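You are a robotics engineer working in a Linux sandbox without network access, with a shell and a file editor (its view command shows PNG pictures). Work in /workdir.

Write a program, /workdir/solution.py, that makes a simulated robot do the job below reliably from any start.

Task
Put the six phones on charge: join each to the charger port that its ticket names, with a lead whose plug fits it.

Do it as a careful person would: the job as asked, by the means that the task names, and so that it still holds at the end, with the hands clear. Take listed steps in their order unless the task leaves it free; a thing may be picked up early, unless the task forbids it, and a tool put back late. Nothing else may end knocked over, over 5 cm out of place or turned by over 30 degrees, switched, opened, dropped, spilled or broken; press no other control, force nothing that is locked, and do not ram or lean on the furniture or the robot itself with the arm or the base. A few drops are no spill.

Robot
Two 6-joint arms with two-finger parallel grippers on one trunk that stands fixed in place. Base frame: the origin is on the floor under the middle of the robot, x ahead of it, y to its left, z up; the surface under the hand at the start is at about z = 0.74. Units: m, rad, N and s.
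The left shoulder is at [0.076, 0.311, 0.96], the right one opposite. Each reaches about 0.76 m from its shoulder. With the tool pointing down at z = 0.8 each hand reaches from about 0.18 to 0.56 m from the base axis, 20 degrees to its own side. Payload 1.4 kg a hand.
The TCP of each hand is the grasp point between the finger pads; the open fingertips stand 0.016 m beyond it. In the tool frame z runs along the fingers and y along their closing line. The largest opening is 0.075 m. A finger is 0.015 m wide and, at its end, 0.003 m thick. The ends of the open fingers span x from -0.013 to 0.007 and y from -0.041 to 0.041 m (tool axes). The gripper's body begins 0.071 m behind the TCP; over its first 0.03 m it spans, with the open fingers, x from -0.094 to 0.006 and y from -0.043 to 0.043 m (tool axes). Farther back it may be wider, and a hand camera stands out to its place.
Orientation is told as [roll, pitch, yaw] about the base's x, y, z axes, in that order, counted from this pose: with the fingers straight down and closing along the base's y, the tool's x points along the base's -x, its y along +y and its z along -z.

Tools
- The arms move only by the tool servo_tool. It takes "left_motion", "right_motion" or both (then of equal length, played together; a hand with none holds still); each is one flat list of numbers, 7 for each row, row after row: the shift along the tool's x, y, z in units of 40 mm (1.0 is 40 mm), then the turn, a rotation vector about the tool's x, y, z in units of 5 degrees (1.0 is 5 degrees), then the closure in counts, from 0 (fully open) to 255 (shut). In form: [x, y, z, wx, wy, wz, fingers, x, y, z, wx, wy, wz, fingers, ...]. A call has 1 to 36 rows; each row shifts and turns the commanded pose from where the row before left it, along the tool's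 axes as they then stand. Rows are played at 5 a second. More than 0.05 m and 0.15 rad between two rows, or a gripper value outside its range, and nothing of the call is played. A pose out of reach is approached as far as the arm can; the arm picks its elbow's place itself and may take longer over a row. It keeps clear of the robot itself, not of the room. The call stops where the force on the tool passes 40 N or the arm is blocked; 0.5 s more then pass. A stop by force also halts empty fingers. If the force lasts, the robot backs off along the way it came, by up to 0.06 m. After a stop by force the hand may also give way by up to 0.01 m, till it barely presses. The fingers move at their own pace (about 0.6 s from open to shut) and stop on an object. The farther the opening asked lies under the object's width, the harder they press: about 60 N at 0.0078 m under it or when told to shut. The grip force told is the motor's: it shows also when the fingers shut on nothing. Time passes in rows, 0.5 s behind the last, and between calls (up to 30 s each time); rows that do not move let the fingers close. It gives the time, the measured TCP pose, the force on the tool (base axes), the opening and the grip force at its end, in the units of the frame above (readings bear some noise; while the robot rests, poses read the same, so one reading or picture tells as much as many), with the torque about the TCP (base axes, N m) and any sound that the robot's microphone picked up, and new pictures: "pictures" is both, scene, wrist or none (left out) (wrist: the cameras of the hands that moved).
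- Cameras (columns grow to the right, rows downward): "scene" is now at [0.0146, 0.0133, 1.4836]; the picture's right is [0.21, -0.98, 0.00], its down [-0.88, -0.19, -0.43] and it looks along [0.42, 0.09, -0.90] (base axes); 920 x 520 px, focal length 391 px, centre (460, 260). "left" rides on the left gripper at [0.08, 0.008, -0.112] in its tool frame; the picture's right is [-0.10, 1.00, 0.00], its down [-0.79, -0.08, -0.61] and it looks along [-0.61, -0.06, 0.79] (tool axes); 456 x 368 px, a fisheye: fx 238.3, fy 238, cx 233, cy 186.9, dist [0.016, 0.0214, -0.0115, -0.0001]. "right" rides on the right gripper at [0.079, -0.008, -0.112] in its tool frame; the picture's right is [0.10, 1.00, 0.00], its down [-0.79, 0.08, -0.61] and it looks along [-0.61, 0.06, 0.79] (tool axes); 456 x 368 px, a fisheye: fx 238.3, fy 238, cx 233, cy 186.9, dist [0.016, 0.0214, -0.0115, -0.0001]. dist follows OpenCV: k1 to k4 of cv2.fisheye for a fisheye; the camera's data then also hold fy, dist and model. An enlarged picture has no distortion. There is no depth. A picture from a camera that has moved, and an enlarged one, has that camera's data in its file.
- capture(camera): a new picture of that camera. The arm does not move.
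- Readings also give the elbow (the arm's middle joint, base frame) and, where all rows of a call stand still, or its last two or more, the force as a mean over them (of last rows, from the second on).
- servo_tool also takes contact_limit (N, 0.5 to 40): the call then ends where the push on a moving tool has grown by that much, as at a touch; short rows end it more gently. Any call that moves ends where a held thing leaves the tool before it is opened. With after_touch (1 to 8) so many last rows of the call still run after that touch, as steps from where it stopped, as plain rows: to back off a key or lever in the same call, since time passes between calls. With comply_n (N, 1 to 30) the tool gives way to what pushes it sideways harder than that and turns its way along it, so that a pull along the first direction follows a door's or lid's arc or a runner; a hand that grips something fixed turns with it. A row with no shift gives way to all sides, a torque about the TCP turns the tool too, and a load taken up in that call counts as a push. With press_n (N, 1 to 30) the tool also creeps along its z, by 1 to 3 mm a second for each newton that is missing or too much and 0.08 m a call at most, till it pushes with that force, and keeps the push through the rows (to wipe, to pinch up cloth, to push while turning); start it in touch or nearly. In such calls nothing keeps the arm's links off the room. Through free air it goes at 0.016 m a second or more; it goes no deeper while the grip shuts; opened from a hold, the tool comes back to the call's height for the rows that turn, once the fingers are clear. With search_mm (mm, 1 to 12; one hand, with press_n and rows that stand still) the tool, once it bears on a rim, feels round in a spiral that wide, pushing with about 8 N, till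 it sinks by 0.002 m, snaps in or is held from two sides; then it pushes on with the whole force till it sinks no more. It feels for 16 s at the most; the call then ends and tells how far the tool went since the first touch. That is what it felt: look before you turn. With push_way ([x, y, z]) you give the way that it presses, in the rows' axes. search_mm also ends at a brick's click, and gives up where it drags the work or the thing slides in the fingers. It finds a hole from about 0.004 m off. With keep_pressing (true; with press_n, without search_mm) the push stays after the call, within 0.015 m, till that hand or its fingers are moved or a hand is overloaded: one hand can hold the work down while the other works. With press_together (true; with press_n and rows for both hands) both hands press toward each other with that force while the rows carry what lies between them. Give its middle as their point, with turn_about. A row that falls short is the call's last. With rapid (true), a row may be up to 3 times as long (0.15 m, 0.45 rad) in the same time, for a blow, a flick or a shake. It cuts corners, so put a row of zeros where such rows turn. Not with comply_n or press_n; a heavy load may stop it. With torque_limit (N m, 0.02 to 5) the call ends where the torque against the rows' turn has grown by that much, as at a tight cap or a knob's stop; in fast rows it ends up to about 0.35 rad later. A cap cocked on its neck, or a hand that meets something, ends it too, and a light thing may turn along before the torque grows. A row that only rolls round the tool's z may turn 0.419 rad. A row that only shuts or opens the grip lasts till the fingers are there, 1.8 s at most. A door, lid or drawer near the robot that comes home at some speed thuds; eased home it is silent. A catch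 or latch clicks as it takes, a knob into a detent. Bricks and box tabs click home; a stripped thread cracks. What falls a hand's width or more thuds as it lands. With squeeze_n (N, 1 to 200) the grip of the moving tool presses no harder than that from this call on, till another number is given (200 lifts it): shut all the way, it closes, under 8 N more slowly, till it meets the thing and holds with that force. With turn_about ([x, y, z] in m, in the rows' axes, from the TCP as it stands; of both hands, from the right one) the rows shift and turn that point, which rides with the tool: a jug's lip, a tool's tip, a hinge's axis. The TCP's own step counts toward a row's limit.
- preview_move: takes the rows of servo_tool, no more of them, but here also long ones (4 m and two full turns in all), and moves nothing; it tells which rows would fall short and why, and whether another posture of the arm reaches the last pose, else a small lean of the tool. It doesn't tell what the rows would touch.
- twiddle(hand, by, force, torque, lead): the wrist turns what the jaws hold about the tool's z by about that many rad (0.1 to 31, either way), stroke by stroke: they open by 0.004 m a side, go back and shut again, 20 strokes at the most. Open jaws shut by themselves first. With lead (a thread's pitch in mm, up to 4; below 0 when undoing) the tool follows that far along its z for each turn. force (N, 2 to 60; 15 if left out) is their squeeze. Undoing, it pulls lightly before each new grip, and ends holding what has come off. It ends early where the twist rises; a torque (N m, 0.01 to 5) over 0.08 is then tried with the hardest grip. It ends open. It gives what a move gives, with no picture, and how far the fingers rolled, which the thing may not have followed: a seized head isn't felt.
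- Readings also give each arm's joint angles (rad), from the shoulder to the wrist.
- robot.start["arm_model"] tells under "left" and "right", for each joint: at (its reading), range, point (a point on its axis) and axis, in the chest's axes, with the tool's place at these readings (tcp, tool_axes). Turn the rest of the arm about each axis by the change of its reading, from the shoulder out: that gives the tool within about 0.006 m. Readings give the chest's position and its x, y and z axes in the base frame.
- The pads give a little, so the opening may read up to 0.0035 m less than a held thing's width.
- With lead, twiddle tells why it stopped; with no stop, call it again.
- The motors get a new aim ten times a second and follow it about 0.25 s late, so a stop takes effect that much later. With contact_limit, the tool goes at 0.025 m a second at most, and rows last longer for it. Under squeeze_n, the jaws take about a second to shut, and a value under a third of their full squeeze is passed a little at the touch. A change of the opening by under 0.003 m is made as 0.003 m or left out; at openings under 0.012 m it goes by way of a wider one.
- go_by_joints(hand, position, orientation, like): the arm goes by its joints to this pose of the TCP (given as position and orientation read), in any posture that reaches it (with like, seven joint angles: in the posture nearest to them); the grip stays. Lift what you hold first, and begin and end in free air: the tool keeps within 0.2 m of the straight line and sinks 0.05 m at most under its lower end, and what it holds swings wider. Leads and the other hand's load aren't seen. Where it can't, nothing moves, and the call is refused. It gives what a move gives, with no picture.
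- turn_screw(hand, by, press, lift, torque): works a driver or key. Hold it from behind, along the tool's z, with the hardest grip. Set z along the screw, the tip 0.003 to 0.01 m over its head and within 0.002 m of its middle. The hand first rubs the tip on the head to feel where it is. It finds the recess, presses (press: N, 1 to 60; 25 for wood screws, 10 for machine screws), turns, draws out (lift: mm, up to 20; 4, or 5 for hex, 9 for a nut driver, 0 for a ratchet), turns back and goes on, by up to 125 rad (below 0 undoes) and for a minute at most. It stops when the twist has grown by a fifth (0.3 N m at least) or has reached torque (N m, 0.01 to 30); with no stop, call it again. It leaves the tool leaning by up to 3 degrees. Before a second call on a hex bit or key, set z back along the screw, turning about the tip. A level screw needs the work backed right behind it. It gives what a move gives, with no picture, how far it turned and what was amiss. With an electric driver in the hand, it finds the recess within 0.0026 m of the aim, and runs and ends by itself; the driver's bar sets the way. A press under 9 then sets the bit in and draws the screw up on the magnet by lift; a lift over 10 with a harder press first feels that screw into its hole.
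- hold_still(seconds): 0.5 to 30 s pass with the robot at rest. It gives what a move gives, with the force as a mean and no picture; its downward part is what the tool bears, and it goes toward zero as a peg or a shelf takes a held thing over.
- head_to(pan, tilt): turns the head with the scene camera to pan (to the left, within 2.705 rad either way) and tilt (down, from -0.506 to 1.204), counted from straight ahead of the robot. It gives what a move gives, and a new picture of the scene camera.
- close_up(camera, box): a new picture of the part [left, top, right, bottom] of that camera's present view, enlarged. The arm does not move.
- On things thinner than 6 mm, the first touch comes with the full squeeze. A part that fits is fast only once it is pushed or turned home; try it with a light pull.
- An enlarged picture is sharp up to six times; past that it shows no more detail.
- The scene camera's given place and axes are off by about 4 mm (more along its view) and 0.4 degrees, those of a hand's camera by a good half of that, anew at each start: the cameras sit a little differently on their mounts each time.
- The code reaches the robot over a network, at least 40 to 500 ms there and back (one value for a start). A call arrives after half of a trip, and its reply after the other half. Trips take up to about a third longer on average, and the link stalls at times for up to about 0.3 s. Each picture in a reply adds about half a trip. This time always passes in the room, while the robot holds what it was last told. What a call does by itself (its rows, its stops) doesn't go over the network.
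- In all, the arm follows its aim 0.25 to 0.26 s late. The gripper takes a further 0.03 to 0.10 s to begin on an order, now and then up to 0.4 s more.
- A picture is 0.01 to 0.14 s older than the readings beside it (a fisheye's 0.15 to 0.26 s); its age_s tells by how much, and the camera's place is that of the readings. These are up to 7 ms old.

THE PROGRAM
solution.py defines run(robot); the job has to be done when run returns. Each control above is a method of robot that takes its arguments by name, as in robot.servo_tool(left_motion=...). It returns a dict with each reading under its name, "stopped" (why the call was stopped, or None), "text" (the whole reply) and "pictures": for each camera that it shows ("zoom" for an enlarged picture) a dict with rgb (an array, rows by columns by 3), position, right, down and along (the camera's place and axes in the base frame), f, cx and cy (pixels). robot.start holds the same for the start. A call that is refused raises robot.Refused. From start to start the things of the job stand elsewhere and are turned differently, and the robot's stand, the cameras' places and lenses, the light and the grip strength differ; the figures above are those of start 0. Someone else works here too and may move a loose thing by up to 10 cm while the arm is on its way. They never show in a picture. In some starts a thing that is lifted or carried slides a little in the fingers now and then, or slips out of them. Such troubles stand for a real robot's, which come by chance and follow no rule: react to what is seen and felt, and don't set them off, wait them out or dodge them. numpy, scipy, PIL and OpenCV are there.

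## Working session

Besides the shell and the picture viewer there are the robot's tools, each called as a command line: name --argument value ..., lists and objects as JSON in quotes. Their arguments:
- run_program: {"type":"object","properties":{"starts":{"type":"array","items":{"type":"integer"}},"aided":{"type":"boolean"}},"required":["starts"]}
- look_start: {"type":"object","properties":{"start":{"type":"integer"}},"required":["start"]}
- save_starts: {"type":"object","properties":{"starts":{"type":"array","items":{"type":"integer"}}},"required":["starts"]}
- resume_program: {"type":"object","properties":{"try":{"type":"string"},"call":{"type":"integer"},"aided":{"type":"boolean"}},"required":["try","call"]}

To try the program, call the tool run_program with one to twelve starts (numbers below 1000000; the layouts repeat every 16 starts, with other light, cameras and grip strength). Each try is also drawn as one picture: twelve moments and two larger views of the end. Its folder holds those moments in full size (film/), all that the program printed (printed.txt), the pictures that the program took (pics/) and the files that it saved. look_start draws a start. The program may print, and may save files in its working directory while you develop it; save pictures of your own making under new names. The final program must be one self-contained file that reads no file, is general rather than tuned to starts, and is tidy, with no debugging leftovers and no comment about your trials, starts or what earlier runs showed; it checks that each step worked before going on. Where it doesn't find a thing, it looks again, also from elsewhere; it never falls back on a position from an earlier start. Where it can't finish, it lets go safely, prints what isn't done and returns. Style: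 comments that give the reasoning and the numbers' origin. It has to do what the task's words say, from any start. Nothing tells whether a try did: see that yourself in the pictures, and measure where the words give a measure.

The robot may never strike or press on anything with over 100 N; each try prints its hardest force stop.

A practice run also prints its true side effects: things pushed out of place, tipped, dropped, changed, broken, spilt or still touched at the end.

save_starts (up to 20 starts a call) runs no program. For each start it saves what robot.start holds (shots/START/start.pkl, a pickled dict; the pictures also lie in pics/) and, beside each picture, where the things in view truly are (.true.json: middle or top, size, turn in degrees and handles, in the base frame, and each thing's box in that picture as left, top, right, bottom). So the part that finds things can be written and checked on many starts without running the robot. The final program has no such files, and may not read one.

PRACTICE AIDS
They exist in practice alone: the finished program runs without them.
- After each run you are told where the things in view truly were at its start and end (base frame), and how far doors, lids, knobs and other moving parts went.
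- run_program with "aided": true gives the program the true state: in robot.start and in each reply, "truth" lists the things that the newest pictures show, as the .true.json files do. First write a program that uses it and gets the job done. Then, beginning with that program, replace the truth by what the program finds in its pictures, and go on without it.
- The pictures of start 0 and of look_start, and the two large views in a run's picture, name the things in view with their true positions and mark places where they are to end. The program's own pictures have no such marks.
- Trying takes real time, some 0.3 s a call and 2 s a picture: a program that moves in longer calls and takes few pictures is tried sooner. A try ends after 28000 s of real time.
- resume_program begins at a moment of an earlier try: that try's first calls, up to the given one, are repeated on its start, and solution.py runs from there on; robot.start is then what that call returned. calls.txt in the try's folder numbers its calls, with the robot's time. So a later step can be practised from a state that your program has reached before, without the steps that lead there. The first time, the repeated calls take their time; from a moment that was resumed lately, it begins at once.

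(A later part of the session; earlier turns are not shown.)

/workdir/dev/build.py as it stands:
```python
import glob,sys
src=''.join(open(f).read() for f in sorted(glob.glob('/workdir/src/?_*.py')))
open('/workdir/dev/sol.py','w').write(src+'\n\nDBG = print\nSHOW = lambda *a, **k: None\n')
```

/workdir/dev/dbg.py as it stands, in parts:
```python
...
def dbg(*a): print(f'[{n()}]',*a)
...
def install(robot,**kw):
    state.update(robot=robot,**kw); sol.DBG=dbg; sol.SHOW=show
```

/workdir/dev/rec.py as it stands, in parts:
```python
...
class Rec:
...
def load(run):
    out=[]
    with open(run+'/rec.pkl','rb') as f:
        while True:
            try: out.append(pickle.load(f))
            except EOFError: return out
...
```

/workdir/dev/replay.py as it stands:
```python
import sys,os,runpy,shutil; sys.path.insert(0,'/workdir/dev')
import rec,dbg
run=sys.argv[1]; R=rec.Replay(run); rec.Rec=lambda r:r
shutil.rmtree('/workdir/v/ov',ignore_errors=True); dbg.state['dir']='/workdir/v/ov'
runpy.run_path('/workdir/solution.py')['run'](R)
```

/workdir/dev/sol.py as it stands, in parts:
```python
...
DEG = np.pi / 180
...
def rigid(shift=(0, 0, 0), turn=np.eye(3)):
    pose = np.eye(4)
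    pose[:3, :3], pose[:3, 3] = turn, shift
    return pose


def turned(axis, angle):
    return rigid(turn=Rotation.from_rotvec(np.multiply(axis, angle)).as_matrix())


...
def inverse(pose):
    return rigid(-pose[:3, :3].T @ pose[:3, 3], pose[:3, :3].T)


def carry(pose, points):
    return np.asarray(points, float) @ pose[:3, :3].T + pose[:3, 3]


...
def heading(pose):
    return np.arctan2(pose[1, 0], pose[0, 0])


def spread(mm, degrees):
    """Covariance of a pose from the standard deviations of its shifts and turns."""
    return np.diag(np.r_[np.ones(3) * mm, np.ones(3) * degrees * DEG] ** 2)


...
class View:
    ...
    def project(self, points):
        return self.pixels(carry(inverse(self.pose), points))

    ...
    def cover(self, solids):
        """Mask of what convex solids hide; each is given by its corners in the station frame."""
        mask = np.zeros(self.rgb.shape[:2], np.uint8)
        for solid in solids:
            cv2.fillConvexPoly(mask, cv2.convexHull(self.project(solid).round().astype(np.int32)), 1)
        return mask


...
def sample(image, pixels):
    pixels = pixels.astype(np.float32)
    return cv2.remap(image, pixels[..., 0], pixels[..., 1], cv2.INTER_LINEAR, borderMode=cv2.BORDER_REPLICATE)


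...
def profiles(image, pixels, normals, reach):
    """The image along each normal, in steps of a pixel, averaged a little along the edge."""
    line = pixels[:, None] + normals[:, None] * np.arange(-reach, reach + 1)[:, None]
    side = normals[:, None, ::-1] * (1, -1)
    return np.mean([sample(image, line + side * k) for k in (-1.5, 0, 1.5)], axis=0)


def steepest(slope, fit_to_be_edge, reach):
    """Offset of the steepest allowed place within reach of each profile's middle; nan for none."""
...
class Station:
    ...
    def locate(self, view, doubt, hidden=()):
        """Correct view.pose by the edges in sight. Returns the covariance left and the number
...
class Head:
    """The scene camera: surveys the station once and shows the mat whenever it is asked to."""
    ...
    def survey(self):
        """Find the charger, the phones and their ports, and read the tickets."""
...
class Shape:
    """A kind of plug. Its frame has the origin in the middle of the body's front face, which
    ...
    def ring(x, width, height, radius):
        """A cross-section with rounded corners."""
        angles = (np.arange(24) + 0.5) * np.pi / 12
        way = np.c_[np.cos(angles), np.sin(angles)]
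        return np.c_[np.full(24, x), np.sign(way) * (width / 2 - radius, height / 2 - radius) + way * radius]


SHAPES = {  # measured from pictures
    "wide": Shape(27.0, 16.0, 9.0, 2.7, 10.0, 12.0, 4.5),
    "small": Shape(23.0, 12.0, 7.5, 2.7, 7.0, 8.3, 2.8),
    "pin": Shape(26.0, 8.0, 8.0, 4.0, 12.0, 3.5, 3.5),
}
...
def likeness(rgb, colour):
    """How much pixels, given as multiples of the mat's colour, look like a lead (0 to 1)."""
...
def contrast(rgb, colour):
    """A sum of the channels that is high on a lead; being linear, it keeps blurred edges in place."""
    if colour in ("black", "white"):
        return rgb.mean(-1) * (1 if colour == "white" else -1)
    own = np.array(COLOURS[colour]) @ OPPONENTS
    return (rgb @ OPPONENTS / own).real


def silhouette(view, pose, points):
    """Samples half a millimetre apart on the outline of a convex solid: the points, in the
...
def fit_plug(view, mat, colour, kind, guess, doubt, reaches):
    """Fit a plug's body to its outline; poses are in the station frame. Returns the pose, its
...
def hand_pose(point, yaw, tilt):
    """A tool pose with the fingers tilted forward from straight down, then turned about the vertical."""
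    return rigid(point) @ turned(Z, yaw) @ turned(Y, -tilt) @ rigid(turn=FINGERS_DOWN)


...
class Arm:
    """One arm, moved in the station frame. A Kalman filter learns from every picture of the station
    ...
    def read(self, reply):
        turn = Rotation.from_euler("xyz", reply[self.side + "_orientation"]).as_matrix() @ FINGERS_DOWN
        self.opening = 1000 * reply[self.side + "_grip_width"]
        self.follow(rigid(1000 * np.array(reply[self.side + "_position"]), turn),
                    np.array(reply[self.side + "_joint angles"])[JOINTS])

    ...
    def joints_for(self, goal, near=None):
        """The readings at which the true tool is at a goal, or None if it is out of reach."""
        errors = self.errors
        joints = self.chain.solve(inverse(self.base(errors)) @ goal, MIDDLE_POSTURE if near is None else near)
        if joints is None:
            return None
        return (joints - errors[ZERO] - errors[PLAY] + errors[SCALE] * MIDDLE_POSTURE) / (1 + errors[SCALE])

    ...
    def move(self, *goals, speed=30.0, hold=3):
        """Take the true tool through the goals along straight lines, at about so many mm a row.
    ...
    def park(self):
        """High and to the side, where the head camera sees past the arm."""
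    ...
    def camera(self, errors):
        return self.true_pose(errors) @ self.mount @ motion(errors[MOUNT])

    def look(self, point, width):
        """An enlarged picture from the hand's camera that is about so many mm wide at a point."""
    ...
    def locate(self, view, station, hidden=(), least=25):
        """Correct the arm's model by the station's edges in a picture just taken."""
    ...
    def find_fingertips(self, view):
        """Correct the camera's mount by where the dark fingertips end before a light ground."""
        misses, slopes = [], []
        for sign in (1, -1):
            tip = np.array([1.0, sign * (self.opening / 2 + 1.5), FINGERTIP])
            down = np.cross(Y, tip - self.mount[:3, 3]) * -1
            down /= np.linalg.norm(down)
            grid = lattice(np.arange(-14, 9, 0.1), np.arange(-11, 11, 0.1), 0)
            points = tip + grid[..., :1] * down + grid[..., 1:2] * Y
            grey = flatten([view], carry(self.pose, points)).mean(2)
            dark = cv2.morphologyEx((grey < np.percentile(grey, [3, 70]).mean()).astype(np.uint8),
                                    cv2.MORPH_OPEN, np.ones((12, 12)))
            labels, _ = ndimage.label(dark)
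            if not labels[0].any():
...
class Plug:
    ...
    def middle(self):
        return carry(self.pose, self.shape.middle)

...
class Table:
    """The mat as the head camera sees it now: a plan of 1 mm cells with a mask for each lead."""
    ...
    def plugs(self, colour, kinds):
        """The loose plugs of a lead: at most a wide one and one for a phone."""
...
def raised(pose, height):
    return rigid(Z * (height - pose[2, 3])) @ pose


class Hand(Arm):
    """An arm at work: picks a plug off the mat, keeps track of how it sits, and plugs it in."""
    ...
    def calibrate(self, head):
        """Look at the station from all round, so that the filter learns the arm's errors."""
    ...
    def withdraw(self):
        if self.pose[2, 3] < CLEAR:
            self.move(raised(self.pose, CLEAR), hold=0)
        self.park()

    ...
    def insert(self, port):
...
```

View /workdir/v/a.png

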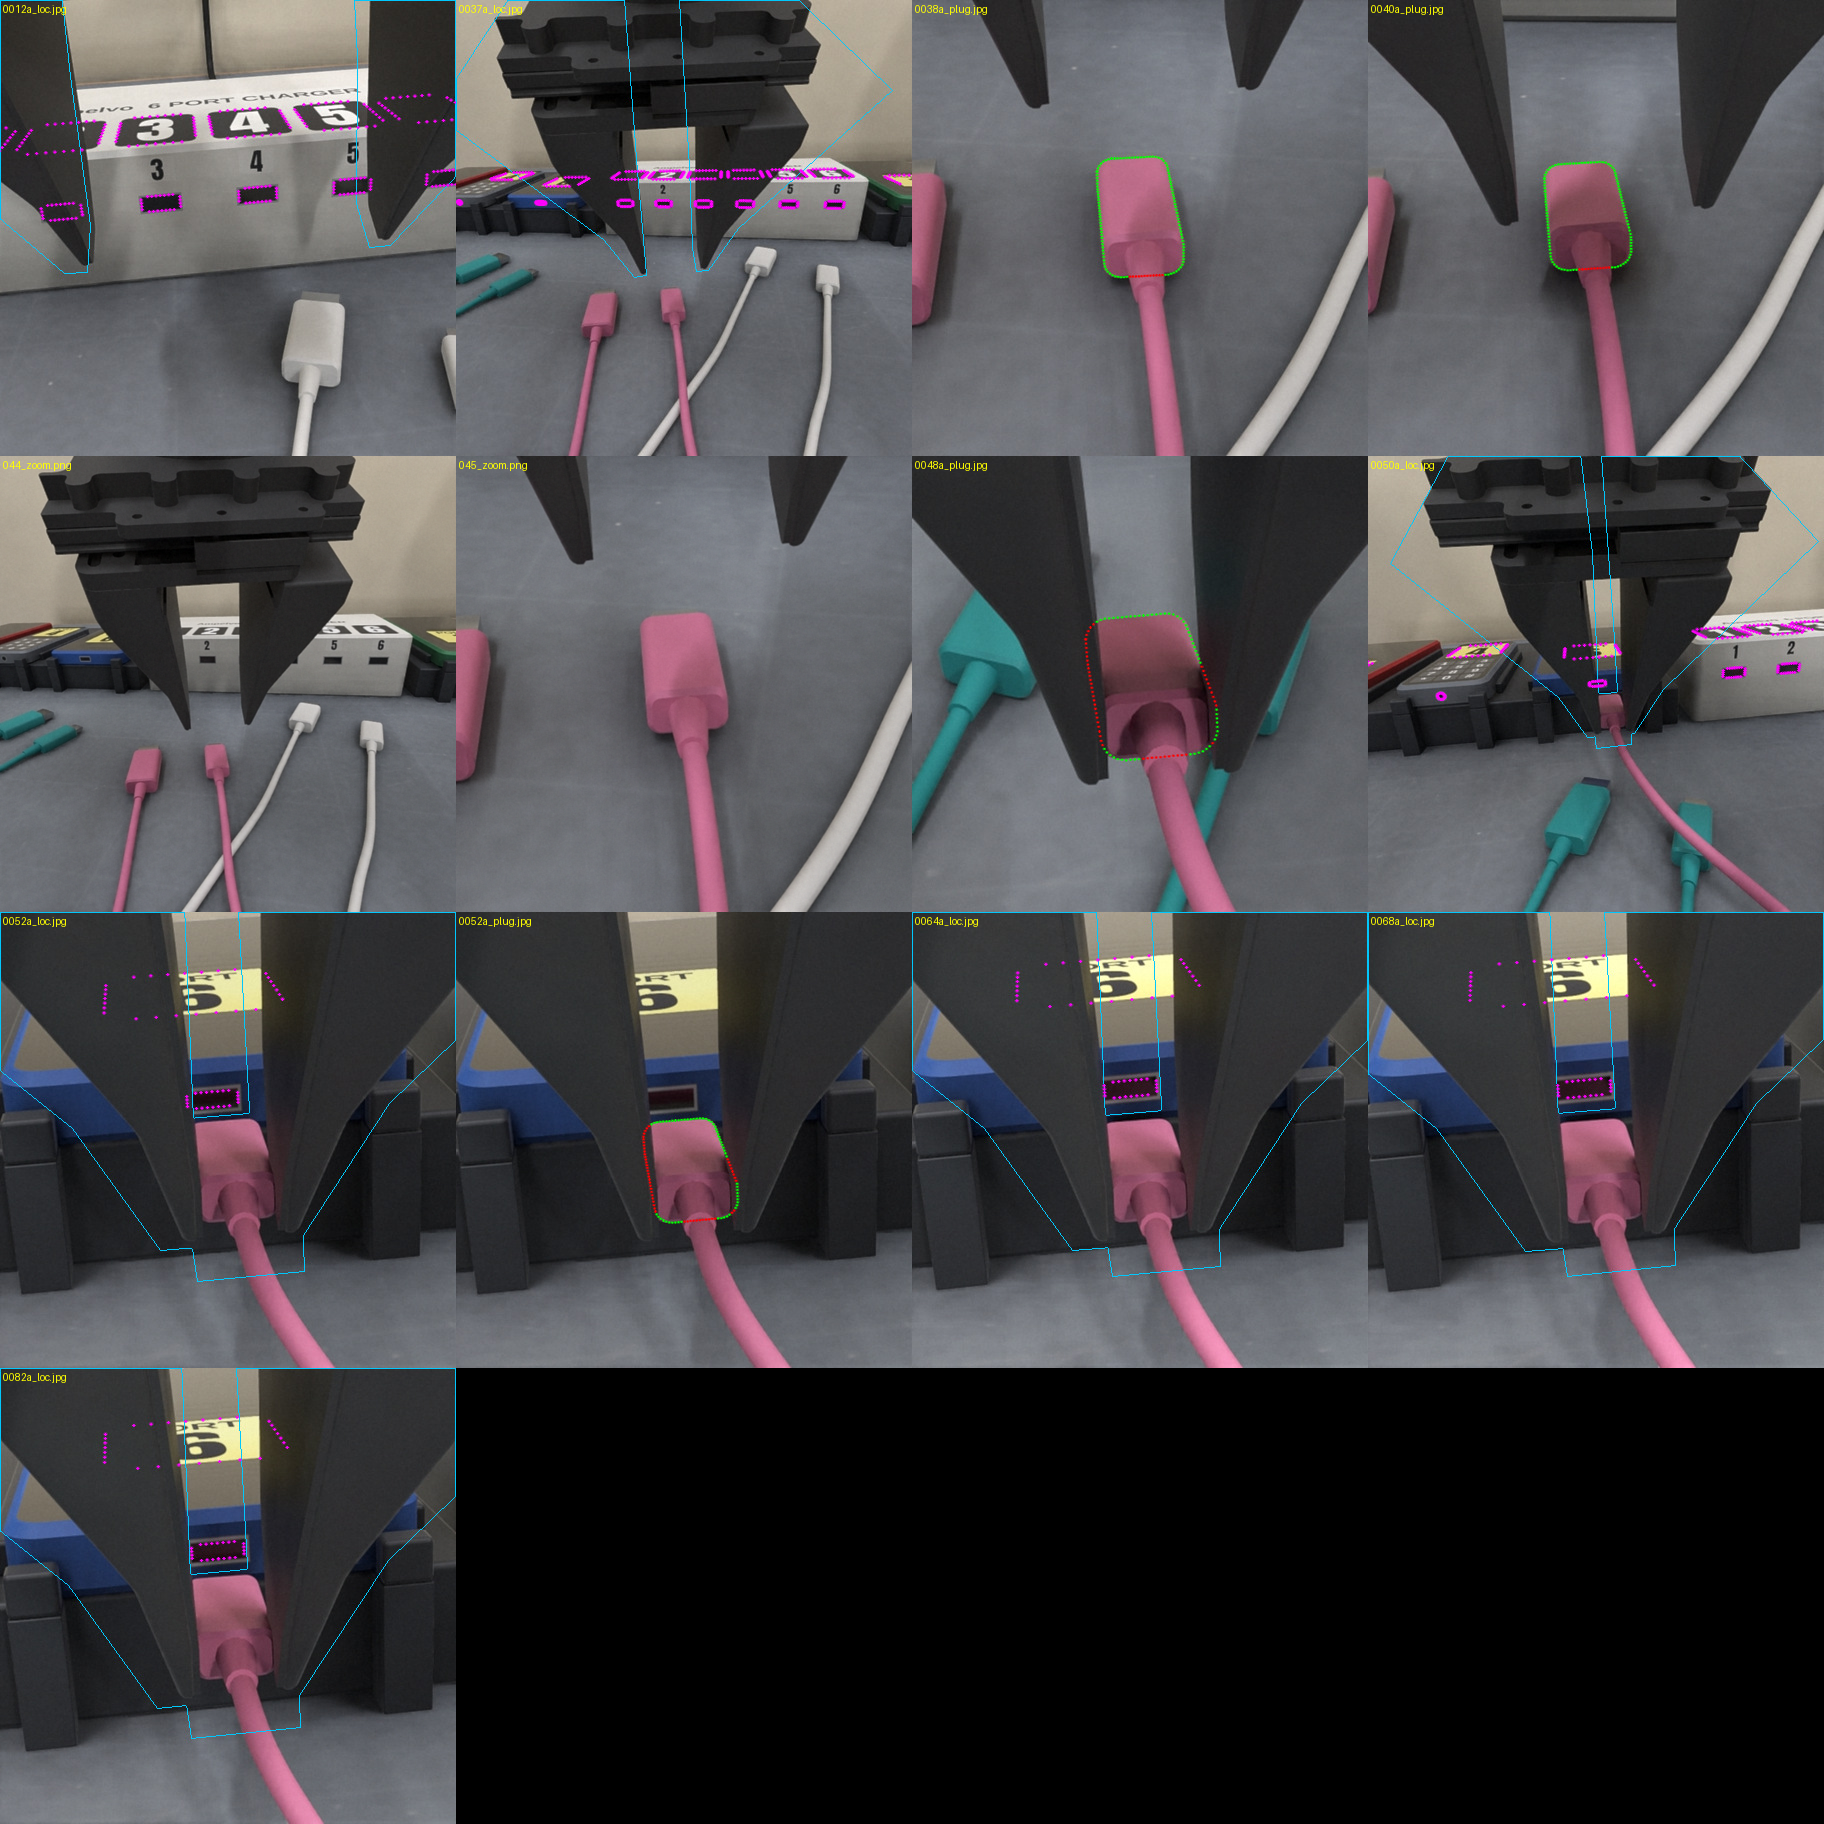

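```bash
cd /workdir && sed -i 's/down = np.cross(Y, tip - self.mount\[:3, 3\]) \* -1/down = np.cross(Y, tip - self.mount[:3, 3])/' src/e_arm.py && python3 dev/build.py && cp runs/021_start3/solution.py solution.py && python3 dev/replay.py runs/021_start3 2>&1 | head -22 | cut -c1-180; ls v/ov | head -20
cat > solution.py <<'EOF'
import sys,time,pickle; sys.path.insert(0,'/workdir/dev')
from sol import *
from rec import Rec
import dbg
def run(robot):
    robot=Rec(robot); dbg.install(robot,verbose=False); t0=time.time(); out=[]
    hands=[Hand(robot,s) for s in ('left','right')]
    for a in hands: a.park()
    h=Head(robot); h.survey()
    for a in hands: a.calibrate(h); a.withdraw()
    T=Table(h,[(-140,215),(-140,-215)])
    for col,kind,a in (('pink','small',hands[0]),('teal','wide',hands[0]),('brown','pin',hands[1])):
        p=T.plugs(col,[kind])[0]
        for yaw,tilt in ((0,30),(-60,35),(0,0),(50,40),(-80,45),(-30,10),(0,45)):
            g=hand_pose(p.middle*(1,1,0)+Z*(45-tilt*0.25),a.sign*yaw*DEG+heading(p.pose)*(yaw==0),tilt*DEG)@rigid((-4,0,-5))
            if a.joints_for(g) is None: print('no',yaw,tilt); continue
            try: a.move(raised(g,90),g,hold=5)
            except Setback as e: print(e); continue
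            if abs(yaw)<70: a.locate(a.look((10,p.middle[1],30),400),h.station)
            v=a.look(p.middle,45); out.append((col,kind,p.pose,a.mat,v))
        a.withdraw()
    pickle.dump(out,open('views.pkl','wb'))
EOF
```

```text
/workdir/dev/sol.py:500: RuntimeWarning: divide by zero encountered in divide
  rgb = view.rgb / mat
/workdir/dev/sol.py:479: RuntimeWarning: invalid value encountered in matmul
  return (rgb @ OPPONENTS / own).real
/workdir/dev/sol.py:464: RuntimeWarning: invalid value encountered in matmul
  tint = rgb @ OPPONENTS / (light + 0.1)
/workdir/dev/sol.py:464: RuntimeWarning: invalid value encountered in divide
  tint = rgb @ OPPONENTS / (light + 0.1)
[9] locate left at [-98.  26.  74.] n 186 share 0.99 d [3.98 3.64 0.74] [ 3.57  0.16 -2.81] sig [13.28 14.42 14.1 ]
[11] locate left at [-55.  -2.  56.] n 187 share 0.97 d [-2.03 -2.52 -0.23] [ 0.14  0.1  -0.3 ] sig [1.88 1.9  2.46]
[12] locate left at [-55.  -3.  57.] n 139 share 0.99 d [ 0.2 -0.1  0.2] [-0.03 -0.07  0.  ] sig [0.26 0.21 0.27]
[12] tips left [-5.4   1.57 -5.4   2.68] mount [2.47 4.88 3.28] [-0.15  0.09  0.04]
[14] locate left at [-67. 244.  59.] n 75 share 1.00 d [-4.24 -3.5   0.83] [-0.43 -0.06 -0.36] sig [3.76 3.99 4.05]
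[16] locate left at [-142.  204.   59.] n 243 share 0.96 d [2.   5.   0.82] [ 0.41 -0.29  0.54] sig [2.21 1.5  1.76]
[18] locate left at [-139.   59.   57.] n 125 share 0.93 d [ 1.16 -3.18  0.65] [-0.41 -0.16 -0.18] sig [1.41 1.58 1.2 ]
[18] mat [0. 0. 0.]
[22] locate right at [-99. -29.  71.] n 171 share 0.94 d [ 1.88 -7.76 -4.01] [ 2.23  0.16 -3.5 ] sig [13.51 14.72 14.33]
[24] locate right at [-53.   2.  55.] n 195 share 1.00 d [-1.88  2.68 -0.34] [0.04 0.   0.18] sig [2.05 2.01 3.1 ]
[25] locate right at [-53.   2.  56.] n 140 share 1.00 d [0.06 0.01 0.04] [ 0.01 -0.04  0.  ] sig [0.26 0.24 0.31]
[25] tips right [-1.1  -2.1  -1.1   1.17] mount [-1.46  0.01  6.48] [-0.06 -0.04  0.05]
[27] locate right at [ -65. -247.   68.] n 75 share 1.00 d [-1.26  1.79  5.08] [ 0.26 -0.45  0.02] sig [3.54 3.64 3.98]
[29] locate right at [-143. -205.   65.] n 249 share 0.97 d [ 0.94 -5.34  0.18] [-0.42 -0.09 -0.35] sig [2.07 1.63 1.77]
0009a_loc.jpg
0011a_loc.jpg
0012a_loc.jpg
0012a_tip.jpg
0012b_tip.jpg
0014a_loc.jpg
0016a_loc.jpg
0018a_loc.jpg
0022a_loc.jpg
0024a_loc.jpg
0025a_loc.jpg
0025a_tip.jpg
0025b_tip.jpg
0027a_loc.jpg
0029a_loc.jpg
0031a_loc.jpg
0037a_loc.jpg
0038a_plug.jpg
```

run_program --starts '[3]'

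```text
start 3: the program ran to its end; ended at 183 s after 101 calls; force stops 0; side effects: none; picture: runs/022_start3/film.png
truly, at the start (base frame, m): white lead middle [0.354, 0.02, 0.744]; white wide plug middle [0.498, -0.008, 0.744], turned -109.0 degrees; white small plug middle [0.477, -0.046, 0.744], turned -106.0 degrees; black lead middle [0.358, 0.369, 0.742]; black wide plug middle [0.498, 0.394, 0.744], turned -88.0 degrees; black pin plug middle [0.504, 0.352, 0.744], turned -88.0 degrees; yellow lead middle [0.301, -0.305, 0.742]; yellow wide plug middle [0.407, -0.209, 0.744], turned -56.0 degrees; yellow small plug middle [0.431, -0.244, 0.744], turned -56.0 degrees; teal lead middle [0.331, 0.234, 0.742]; teal wide plug middle [0.469, 0.198, 0.744], turned -113.0 degrees; teal small plug middle [0.453, 0.159, 0.744], turned -113.0 degrees; pink lead middle [0.296, 0.034, 0.743]; pink wide plug middle [0.428, 0.087, 0.744], turned -77.0 degrees; pink small plug middle [0.44, 0.049, 0.744], turned -76.0 degrees; brown lead middle [0.261, -0.032, 0.742]
truly, at the end (base frame, m): white lead middle [0.354, 0.02, 0.744]; white wide plug middle [0.498, -0.008, 0.744], turned -109.0 degrees; white small plug middle [0.477, -0.046, 0.744], turned -106.0 degrees; black lead middle [0.358, 0.369, 0.742]; black wide plug middle [0.498, 0.394, 0.744], turned -88.0 degrees; black pin plug middle [0.504, 0.352, 0.744], turned -88.0 degrees; yellow lead middle [0.301, -0.305, 0.742]; yellow wide plug middle [0.407, -0.209, 0.744], turned -56.0 degrees; yellow small plug middle [0.431, -0.244, 0.744], turned -56.0 degrees; teal lead middle [0.331, 0.234, 0.742]; teal wide plug middle [0.469, 0.198, 0.744], turned -113.0 degrees; teal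 small plug middle [0.453, 0.159, 0.744], turned -113.0 degrees; pink lead middle [0.296, 0.034, 0.743]; pink wide plug middle [0.428, 0.087, 0.744], turned -77.0 degrees; pink small plug middle [0.44, 0.049, 0.744], turned -76.0 degrees; brown lead middle [0.261, -0.032, 0.742]
[12] tips left [-5.5   1.66 -5.5   2.68] mount [2.49 4.9  3.18] [-0.15  0.09  0.05]
[18] mat [88.7  83.59 89.42]
[25] tips right [-1.1  -2.1  -1.2   1.08] mount [-1.41  0.05  6.28] [-0.05 -0.04 -0.01]
[31] mat [88.75 93.99 97.23]
[35] pink [('small', 1.42, [-104.0, 28.0], 14), ('small', 0.74, [-114.0, 67.0], 25)]
[57] teal [('wide', 1.44, [-75.0, 179.0], -24), ('wide', 0.89, [-92.0, 143.0], -23)]
[79] brown [('pin', 1.34, [-173.0, -144.0], -30), ('pin', 1.26, [-22.0, 440.0], -1), ('pin', 1.25, [-130.0, 441.0], 180)]
```

```bash
cd /workdir && cat > dev/t9.py <<'EOF'
import sys,pickle; sys.path.insert(0,'/workdir/dev')
from sol import *
import sol
np.set_printoptions(precision=2,suppress=True,linewidth=200)
out=pickle.load(open('runs/022_start3/views.pkl','rb')); tiles=[]
def show(tag,view,pose,pts,agree): pass
for col,kind,pose,mat,v in out:
    p,cov,sh=fit_plug(v,mat,col,kind,pose,spread((3,3,2),(.1,.1,3)),(5,3,1.5,.8,.5))
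    im=v.rgb.clip(0,255).astype(np.uint8); im=cv2.resize(im,None,fx=1.2,fy=1.2,interpolation=cv2.INTER_CUBIC)
    for part,c in ((SHAPES[kind].body,(0,255,0)),(SHAPES[kind].metal,(255,255,0))):
        pts,_=silhouette(v,inverse(v.pose)@p,part)
        for u in v.project(carry(p,pts))[::2]: cv2.circle(im,tuple(((u+.5)*1.2).astype(int)),1,c,-1)
    c=((v.project(carry(p,(-12,0,0))))*1.2).astype(int).clip(150,547-150)
    tiles.append(im[c[1]-150:c[1]+150,c[0]-150:c[0]+150][::-1,::-1,::-1]); print(col,kind,'%.2f'%sh,p[:3,3],heading(p)/DEG)
while len(tiles)%7: tiles.append(tiles[0]*0)
cv2.imwrite('v/a.png',np.vstack([np.hstack(tiles[i:i+7]) for i in range(0,len(tiles),7)]))
EOF
python3 dev/t9.py
cat > dev/t10.py <<'EOF'
import sys,pickle; sys.path.insert(0,'/workdir/dev')
from sol import *
import sol
np.set_printoptions(precision=2,suppress=True,linewidth=200)
class FV(View):
    def pixels(s,seen):
        r=np.linalg.norm(seen[...,:2],axis=-1,keepdims=True); th=np.arctan2(r,seen[...,2:]); k=s.k
        return s.centre+seen[...,:2]/r*th*(1+k[0]*th**2+k[1]*th**4+k[2]*th**6+k[3]*th**8)*s.ff
res=[]; tiles=[]
sol.SHOW=lambda t,n,im: tiles.append(im[::2,::2])
sol.DBG=lambda *a: res.append(np.r_[a[2],a[4]])
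for n in range(16):
    class R: start=pickle.load(open(f'shots/{n}/start.pkl','rb'))
    for side in ('left','right'):
        a=Arm(R,side); p=R.start['pictures'][side]; v=FV(p); v.k=p['dist']; v.ff=np.array([p['f'],p['fy']]); v.pose=a.camera(a.errors)
        a.find_fingertips(v)
res=np.array(res); print(res); print(len(res),np.median(res,0),res.mean(0),res.std(0))
while len(tiles)%16: tiles.append(tiles[0]*0)
cv2.imwrite('v/b.png',np.vstack([np.hstack(tiles[i:i+16]) for i in range(0,len(tiles),16)]).clip(0,255))
EOF
python3 dev/t10.py
```

```text
pink small 0.79 [-95.24  30.19   5.12] 13.98173702962191
pink small 0.74 [-94.55  35.83   4.69] 16.442667932416214
pink small 0.92 [-93.15  30.68   5.71] 13.779389540480675
pink small 0.66 [-93.4   28.71   3.82] 10.580560472528047
pink small 0.57 [-95.13  33.57   5.38] 16.77756480144921
pink small 0.79 [-94.42  32.3    6.11] 14.766216215406487
pink small 0.73 [-96.01  29.92   4.16] 13.89907458789267
teal wide 0.92 [-62.16 174.19   2.11] -23.110634593169546
teal wide 0.87 [-62.42 173.84   1.02] -22.16780625062589
teal wide 0.93 [-62.39 173.93   3.12] -22.95872355956346
teal wide 0.93 [-64.58 172.01   5.48] -24.868137806368622
teal wide 0.79 [-61.1  169.76   2.08] -22.361221756313352
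teal wide 0.93 [-63.01 175.44   3.2 ] -23.439678425490424
teal wide 0.84 [-62.56 174.58   2.46] -23.48212856409988
brown pin 0.82 [-164.65 -149.97    5.88] -30.52606328935363
brown pin 0.43 [-166.23 -150.48    3.13] -30.602903490935653
brown pin 0.79 [-163.98 -150.28    6.35] -30.662829297793966
brown pin 0.47 [-162.97 -149.29    3.89] -30.938180475954812
brown pin 0.28 [-165.54 -153.22    4.25] -25.45283935323634
brown pin 0.36 [-163.02 -151.22    3.51] -30.02840980869194
brown pin 0.84 [-166.19 -148.73    5.48] -30.680867800822448
[[-4.1  -2.67 -4.2   0.49 -1.32  3.08  6.49]
 [-3.2  -1.86 -3.1   1.53  0.06  2.22  6.8 ]
 [-3.6   0.   -3.4   1.27  0.33  2.97  2.81]
 [-3.7  -1.57 -4.2   0.57 -0.18  3.19  4.49]
 [-4.2  -0.95 -4.3   0.98 -0.3   3.5   4.14]
 [-5.3   1.47 -5.7   2.96  2.51  4.55  3.34]
 [-1.1  -3.06 -1.1   0.39 -1.32  0.18  6.71]
 [-4.1  -1.72 -3.8   0.98 -0.66  2.99  5.57]
 [-2.9  -0.69 -2.9   0.38  0.07  2.45  2.33]
 [-7.7  -1.82 -7.5   1.27 -0.86  6.3   6.65]
 [-2.6  -2.06 -2.8  -0.57 -1.03  2.25  3.12]
 [-2.9  -2.87 -2.9   1.66 -0.79  1.66  9.01]
 [-4.5  -2.87 -4.5   2.06 -0.74  3.02  9.92]
 [-6.5  -2.06 -6.7   1.91  0.45  5.25  8.23]
 [-3.4  -0.86 -3.5  -0.78 -1.04  3.08  0.49]
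 [-2.   -2.2  -2.2   1.66 -0.42  1.07  7.62]
 [-4.   -2.15 -3.4  -0.19 -0.83  3.12  4.14]
 [-2.4  -1.91 -2.3   0.59 -0.82  1.56  5.03]
 [-5.3  -1.66 -5.2   2.58  0.83  3.92  8.63]
 [-4.5  -1.53 -4.4  -0.59 -1.33  3.79  2.23]
 [-4.1   2.64 -4.9   4.58  3.75  3.4   4.07]
 [-5.4  -0.76 -5.2   2.84  0.55  4.14  7.48]
 [-3.6   0.29 -3.2   1.91  1.28  2.72  3.41]
 [-2.8   0.29 -3.1   2.35  1.    2.39  4.28]
 [-6.9  -0.29 -6.5   1.34  1.    5.79  3.76]
 [-4.8  -1.43 -4.5  -0.29 -1.15  3.92  2.64]
 [-6.6  -4.01 -6.6   2.1  -0.43  4.92 12.34]
 [ 1.2  -0.48  0.6   3.33  1.45 -1.47  7.27]]
28 [-4.05 -1.62 -4.    1.3  -0.36  3.08  4.76] [-3.96 -1.31 -3.98  1.33  0.    3.07  5.46] [1.8  1.39 1.72 1.26 1.2  1.59 2.68][ WARN:0@1.593] global loadsave.cpp:1063 imwrite_ Unsupported depth image for selected encoder is fallbacked to CV_8U.
```

View /workdir/v/a.png

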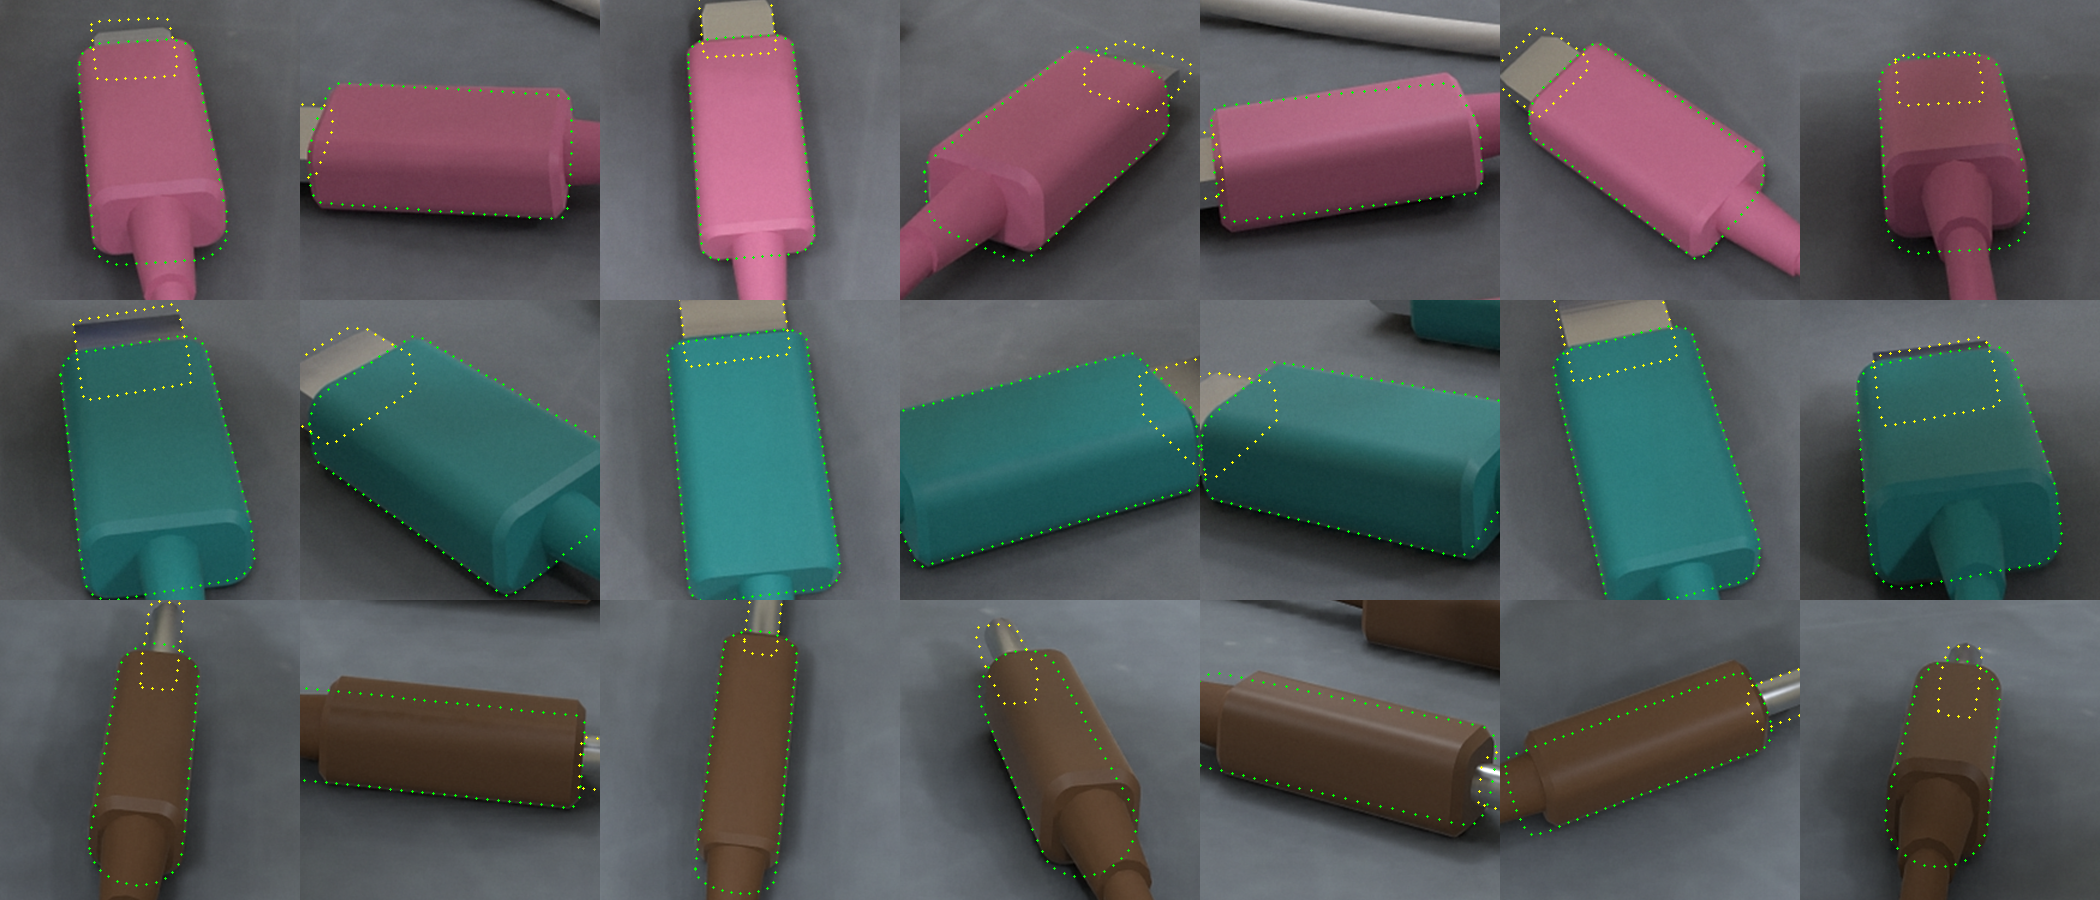

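```bash
cd /workdir && cat > dev/t11.py <<'EOF'
import sys,pickle; sys.path.insert(0,'/workdir/dev')
from sol import *
import sol
from scipy.optimize import least_squares
np.set_printoptions(precision=2,suppress=True,linewidth=200)
out=pickle.load(open('runs/022_start3/views.pkl','rb')); tiles=[]
def body(d):
    L,W,H,r,b=d
    return np.vstack([Shape.ring(x,W-2*k,H-2*k,max(r-k,.2)) for x,k in ((0,b),(-b,0),(b-L,0),(-L,b))])
def dist(hull,pts):
    e=np.roll(hull,-1,0)-hull; n=e[:,::-1]*(1,-1); n/=np.linalg.norm(n,axis=1,keepdims=True)+1e-9
    return ((pts[:,None]-hull[None])*n[None]).sum(2).max(1)
for kind,d0 in (('small',(22,12,7.5,2.2,.6)),('wide',(27,16,9,2.7,.6)),('pin',(23,8,8,2.2,.6))):
    data=[]
    sh=SHAPES[kind]; sh.body=body(d0)
    for col,k,pose,mat,v in out:
        if k!=kind: continue
        p,cov,_=fit_plug(v,mat,col,kind,pose,spread((3,3,2),(.1,.1,3)),(5,3,1.5,.8,.5))
        pts,nrm=silhouette(v,inverse(v.pose)@p,sh.body); px=v.project(carry(p,pts))
        line=profiles(v.rgb/mat,px,nrm,16); slope=-ndimage.gaussian_filter1d(contrast(line,col),1.0,order=1)
        inner,outer=np.roll(line,3,1),np.roll(line,-3,1)
        off=steepest(slope,(likeness(inner,col)>.4)&(contrast(outer,col)<.5*contrast(inner,col))&(slope>.015),12)
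        sl=v.cover([carry(p,np.vstack([Shape.ring(-d0[0],8,8,4),Shape.ring(-d0[0]-14,6,6,3)]))])
        ok=np.isfinite(off)&(sample(sl,px[None])[0]==0)
        data.append((v,p,(px+nrm*off[:,None])[ok]))
    yaw=np.median([heading(p) for _,p,_ in data])
    def poses(x): return [rigid(p[:3,3]+x[6+3*i:9+3*i])@turned(Z,yaw+x[5]) for i,(v,p,e) in enumerate(data)]
    def res(x):
        B=body(x[:5]); r=[]
        for (v,_,e),p in zip(data,poses(x)):
            u=v.project(carry(p,B)); h=u[cv2.convexHull(u.astype(np.float32),returnPoints=False).ravel()]
            r.append(dist(h,e)*carry(inverse(v.pose),p[:3,3])[2]/v.f/0.1)
        zs=np.array([p[2,3] for p in poses(x)])
        return np.r_[np.concatenate(r),(zs-x[2]/2)/1.5*3,(x[1]-d0[1])/0.01]
    s=least_squares(res,np.r_[d0,np.zeros(1+3*len(data))],loss='soft_l1',diff_step=None,x_scale=np.r_[[1]*5,.01,[1]*3*len(data)])
    print(kind,s.x[:5],'rms mm',np.median(abs(s.fun))*.1*1.5,[p[:3,3].round(1).tolist() for p in poses(s.x)])
    for (v,_,e),p in zip(data,poses(s.x)):
        im=v.rgb.clip(0,255).astype(np.uint8)
        for part,c in ((body(s.x[:5]),(0,255,0)),(sh.metal,(255,255,0))):
            pts,_=silhouette(v,inverse(v.pose)@p,part)
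            for u in v.project(carry(p,pts))[::2]: im[tuple(u[::-1].round().astype(int).clip(0,455))]=c
        c=((v.project(carry(p,(0,0,0))))).astype(int).clip(100,456-100)
        tiles.append(cv2.resize(im[c[1]-100:c[1]+100,c[0]-100:c[0]+100][::-1,::-1,::-1],None,fx=1.5,fy=1.5))
cv2.imwrite('v/a.png',np.vstack([np.hstack(tiles[i:i+7]) for i in range(0,len(tiles),7)]))
EOF
python3 dev/t11.py
```

```text
small [23.16 12.01  6.6   1.81  1.06] rms mm 0.10884012553847384 [[-96.2, 30.1, 6.4], [-95.1, 36.8, 5.6], [-94.4, 30.6, 8.7], [-95.8, 26.6, 6.1], [-96.2, 39.5, 8.3], [-95.6, 33.2, 8.8], [-96.0, 30.0, 4.7]]
wide [27.9  15.95  8.95  2.74  0.73] rms mm 0.04148151371251853 [[-61.8, 174.1, 2.0], [-62.6, 174.5, 1.7], [-61.5, 173.5, 1.7], [-61.7, 174.6, 3.3], [-62.1, 174.5, 4.1], [-62.0, 174.9, 2.0], [-62.6, 174.8, 2.6]]
pin [23.23  8.16  8.13  2.42  0.77] rms mm 0.03002873967744175 [[-165.7, -149.4, 5.8], [-166.1, -150.3, 3.9], [-164.1, -150.3, 6.1], [-165.4, -147.9, 5.3], [-165.8, -152.5, 3.6], [-164.1, -151.5, 6.0], [-166.7, -148.4, 5.4]]
```

View /workdir/v/a.png

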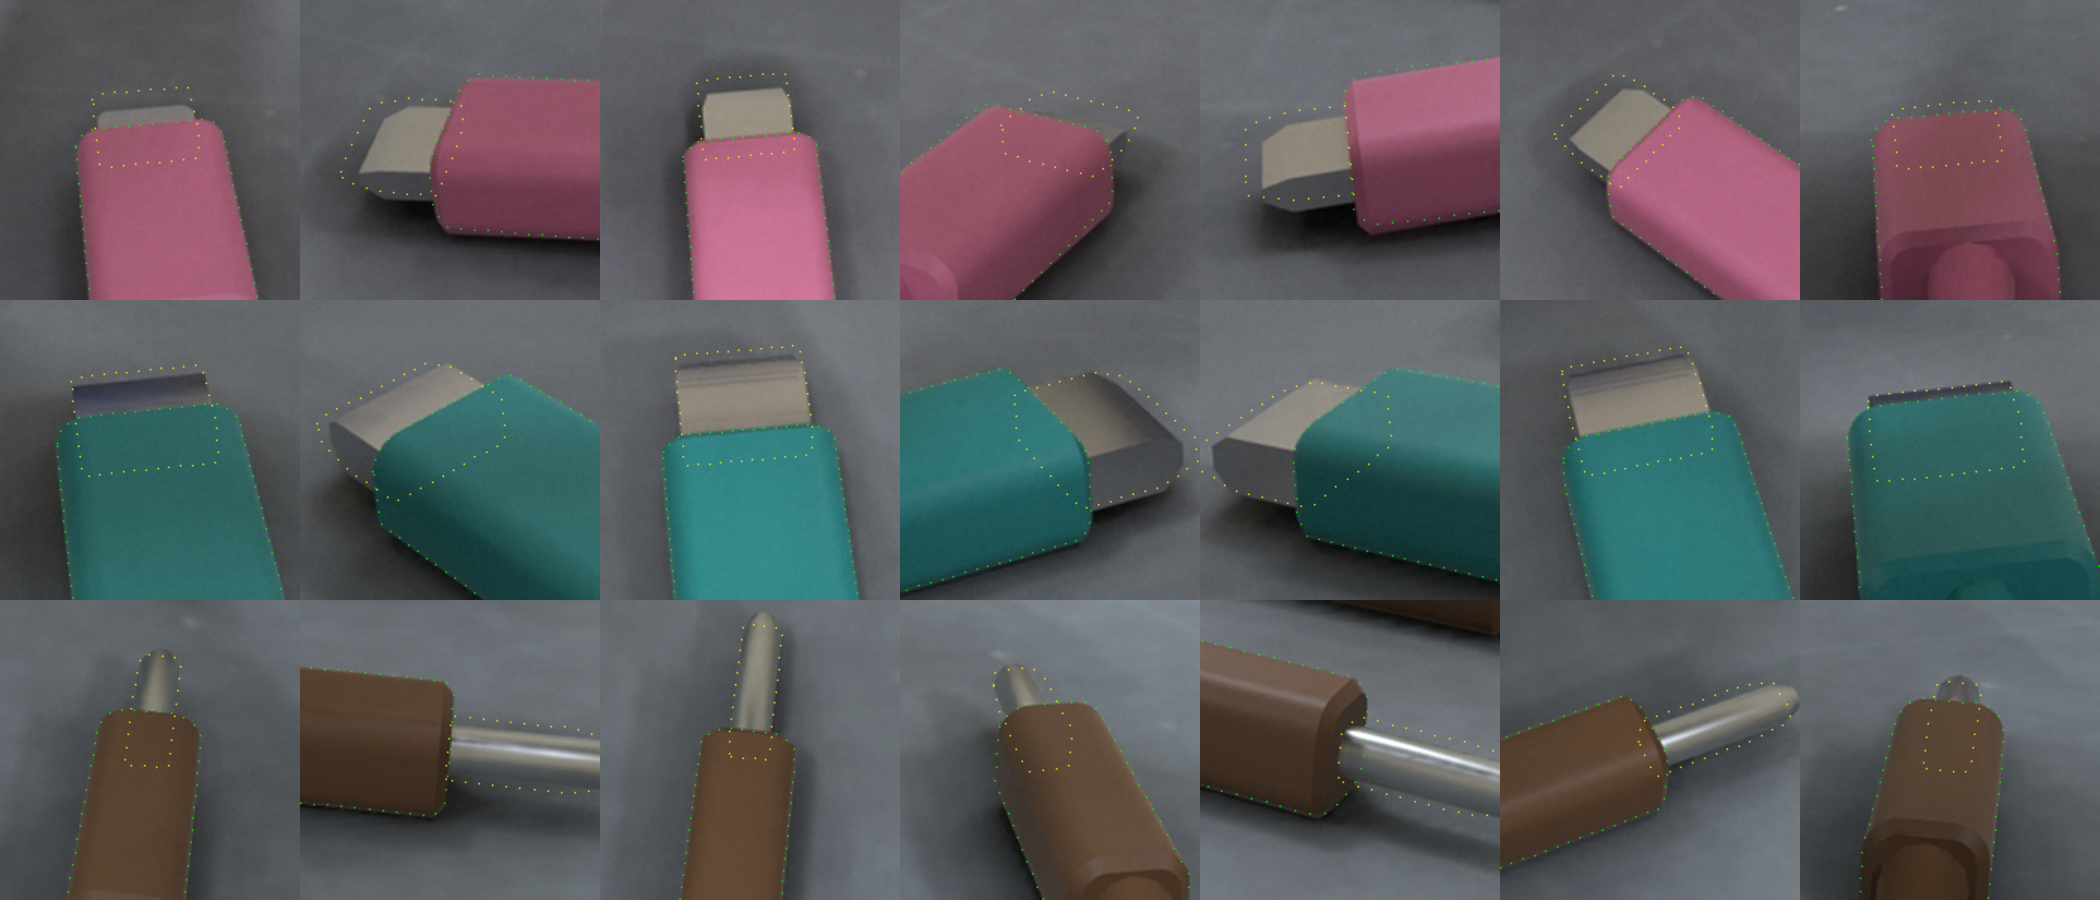

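```bash
cd /workdir && python3 - <<'EOF'
s=open('dev/t11.py').read()
s=s.replace("rigid(p[:3,3]+x[6+3*i:9+3*i])@turned(Z,yaw+x[5])","rigid(p[:3,3]+x[8+3*i:11+3*i])@turned(Z,yaw+x[5])@turned(Y,x[6])@turned(X,x[7])")
s=s.replace("np.zeros(1+3*len(data))","np.zeros(3+3*len(data))").replace("[1]*5,.01,","[1]*5,.01,.01,.01,").replace("/1.5*3","/1.5*.5").replace("/0.01]","/0.002]")
s=s.replace("print(kind,s.x[:5],","print(kind,s.x[:5],s.x[5:8]/DEG,").replace("(22,12,7.5,2.2,.6)","(23,12,7,2.1,.75)").replace("(27,16,9,2.7,.6)","(28,16,9,2.7,.75)")
s=s.replace("(sh.metal,(255,255,0))","(METAL[kind],(255,0,0))").replace("def dist(","""R=Shape.ring
METAL=dict(wide=np.vstack([R(0,12,4.8,.1),R(6,12,4.8,.1),R(9,12,1.8,.1)]),small=np.vstack([R(0,8,2.6,.1),R(4,8,2.6,.1),R(6,6.8,1.,.1)]),pin=np.vstack([R(0,3,3,1.5),R(12,3,3,1.5),R(14,1.2,1.2,.6)]))
def dist(""").replace("carry(p,(0,0,0))","carry(p,(4,0,0))")
open('dev/t11.py','w').write(s)
EOF
python3 dev/t11.py | cut -c1-150
```

```text
small [23.07 12.    7.36  2.25  0.77] [-0.8   3.34 -0.11] rms mm 0.020735866979805347 [[-96.5, 30.0, 5.9], [-94.3, 35.2, 3.7], [-94.3, 30.5, 7.7], [-9
wide [28.01 16.    9.02  2.75  0.72] [-0.11  0.1   0.04] rms mm 0.03720348278926337 [[-61.3, 173.8, 1.5], [-62.3, 174.0, 1.3], [-61.2, 173.3, 1.0], [-
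pin [22.78  8.    8.04  2.43  0.73] [-0.04  0.49  0.12] rms mm 0.015264693472038706 [[-168.2, -148.1, 7.8], [-167.3, -152.1, 5.3], [-165.7, -149.4, 9.
```

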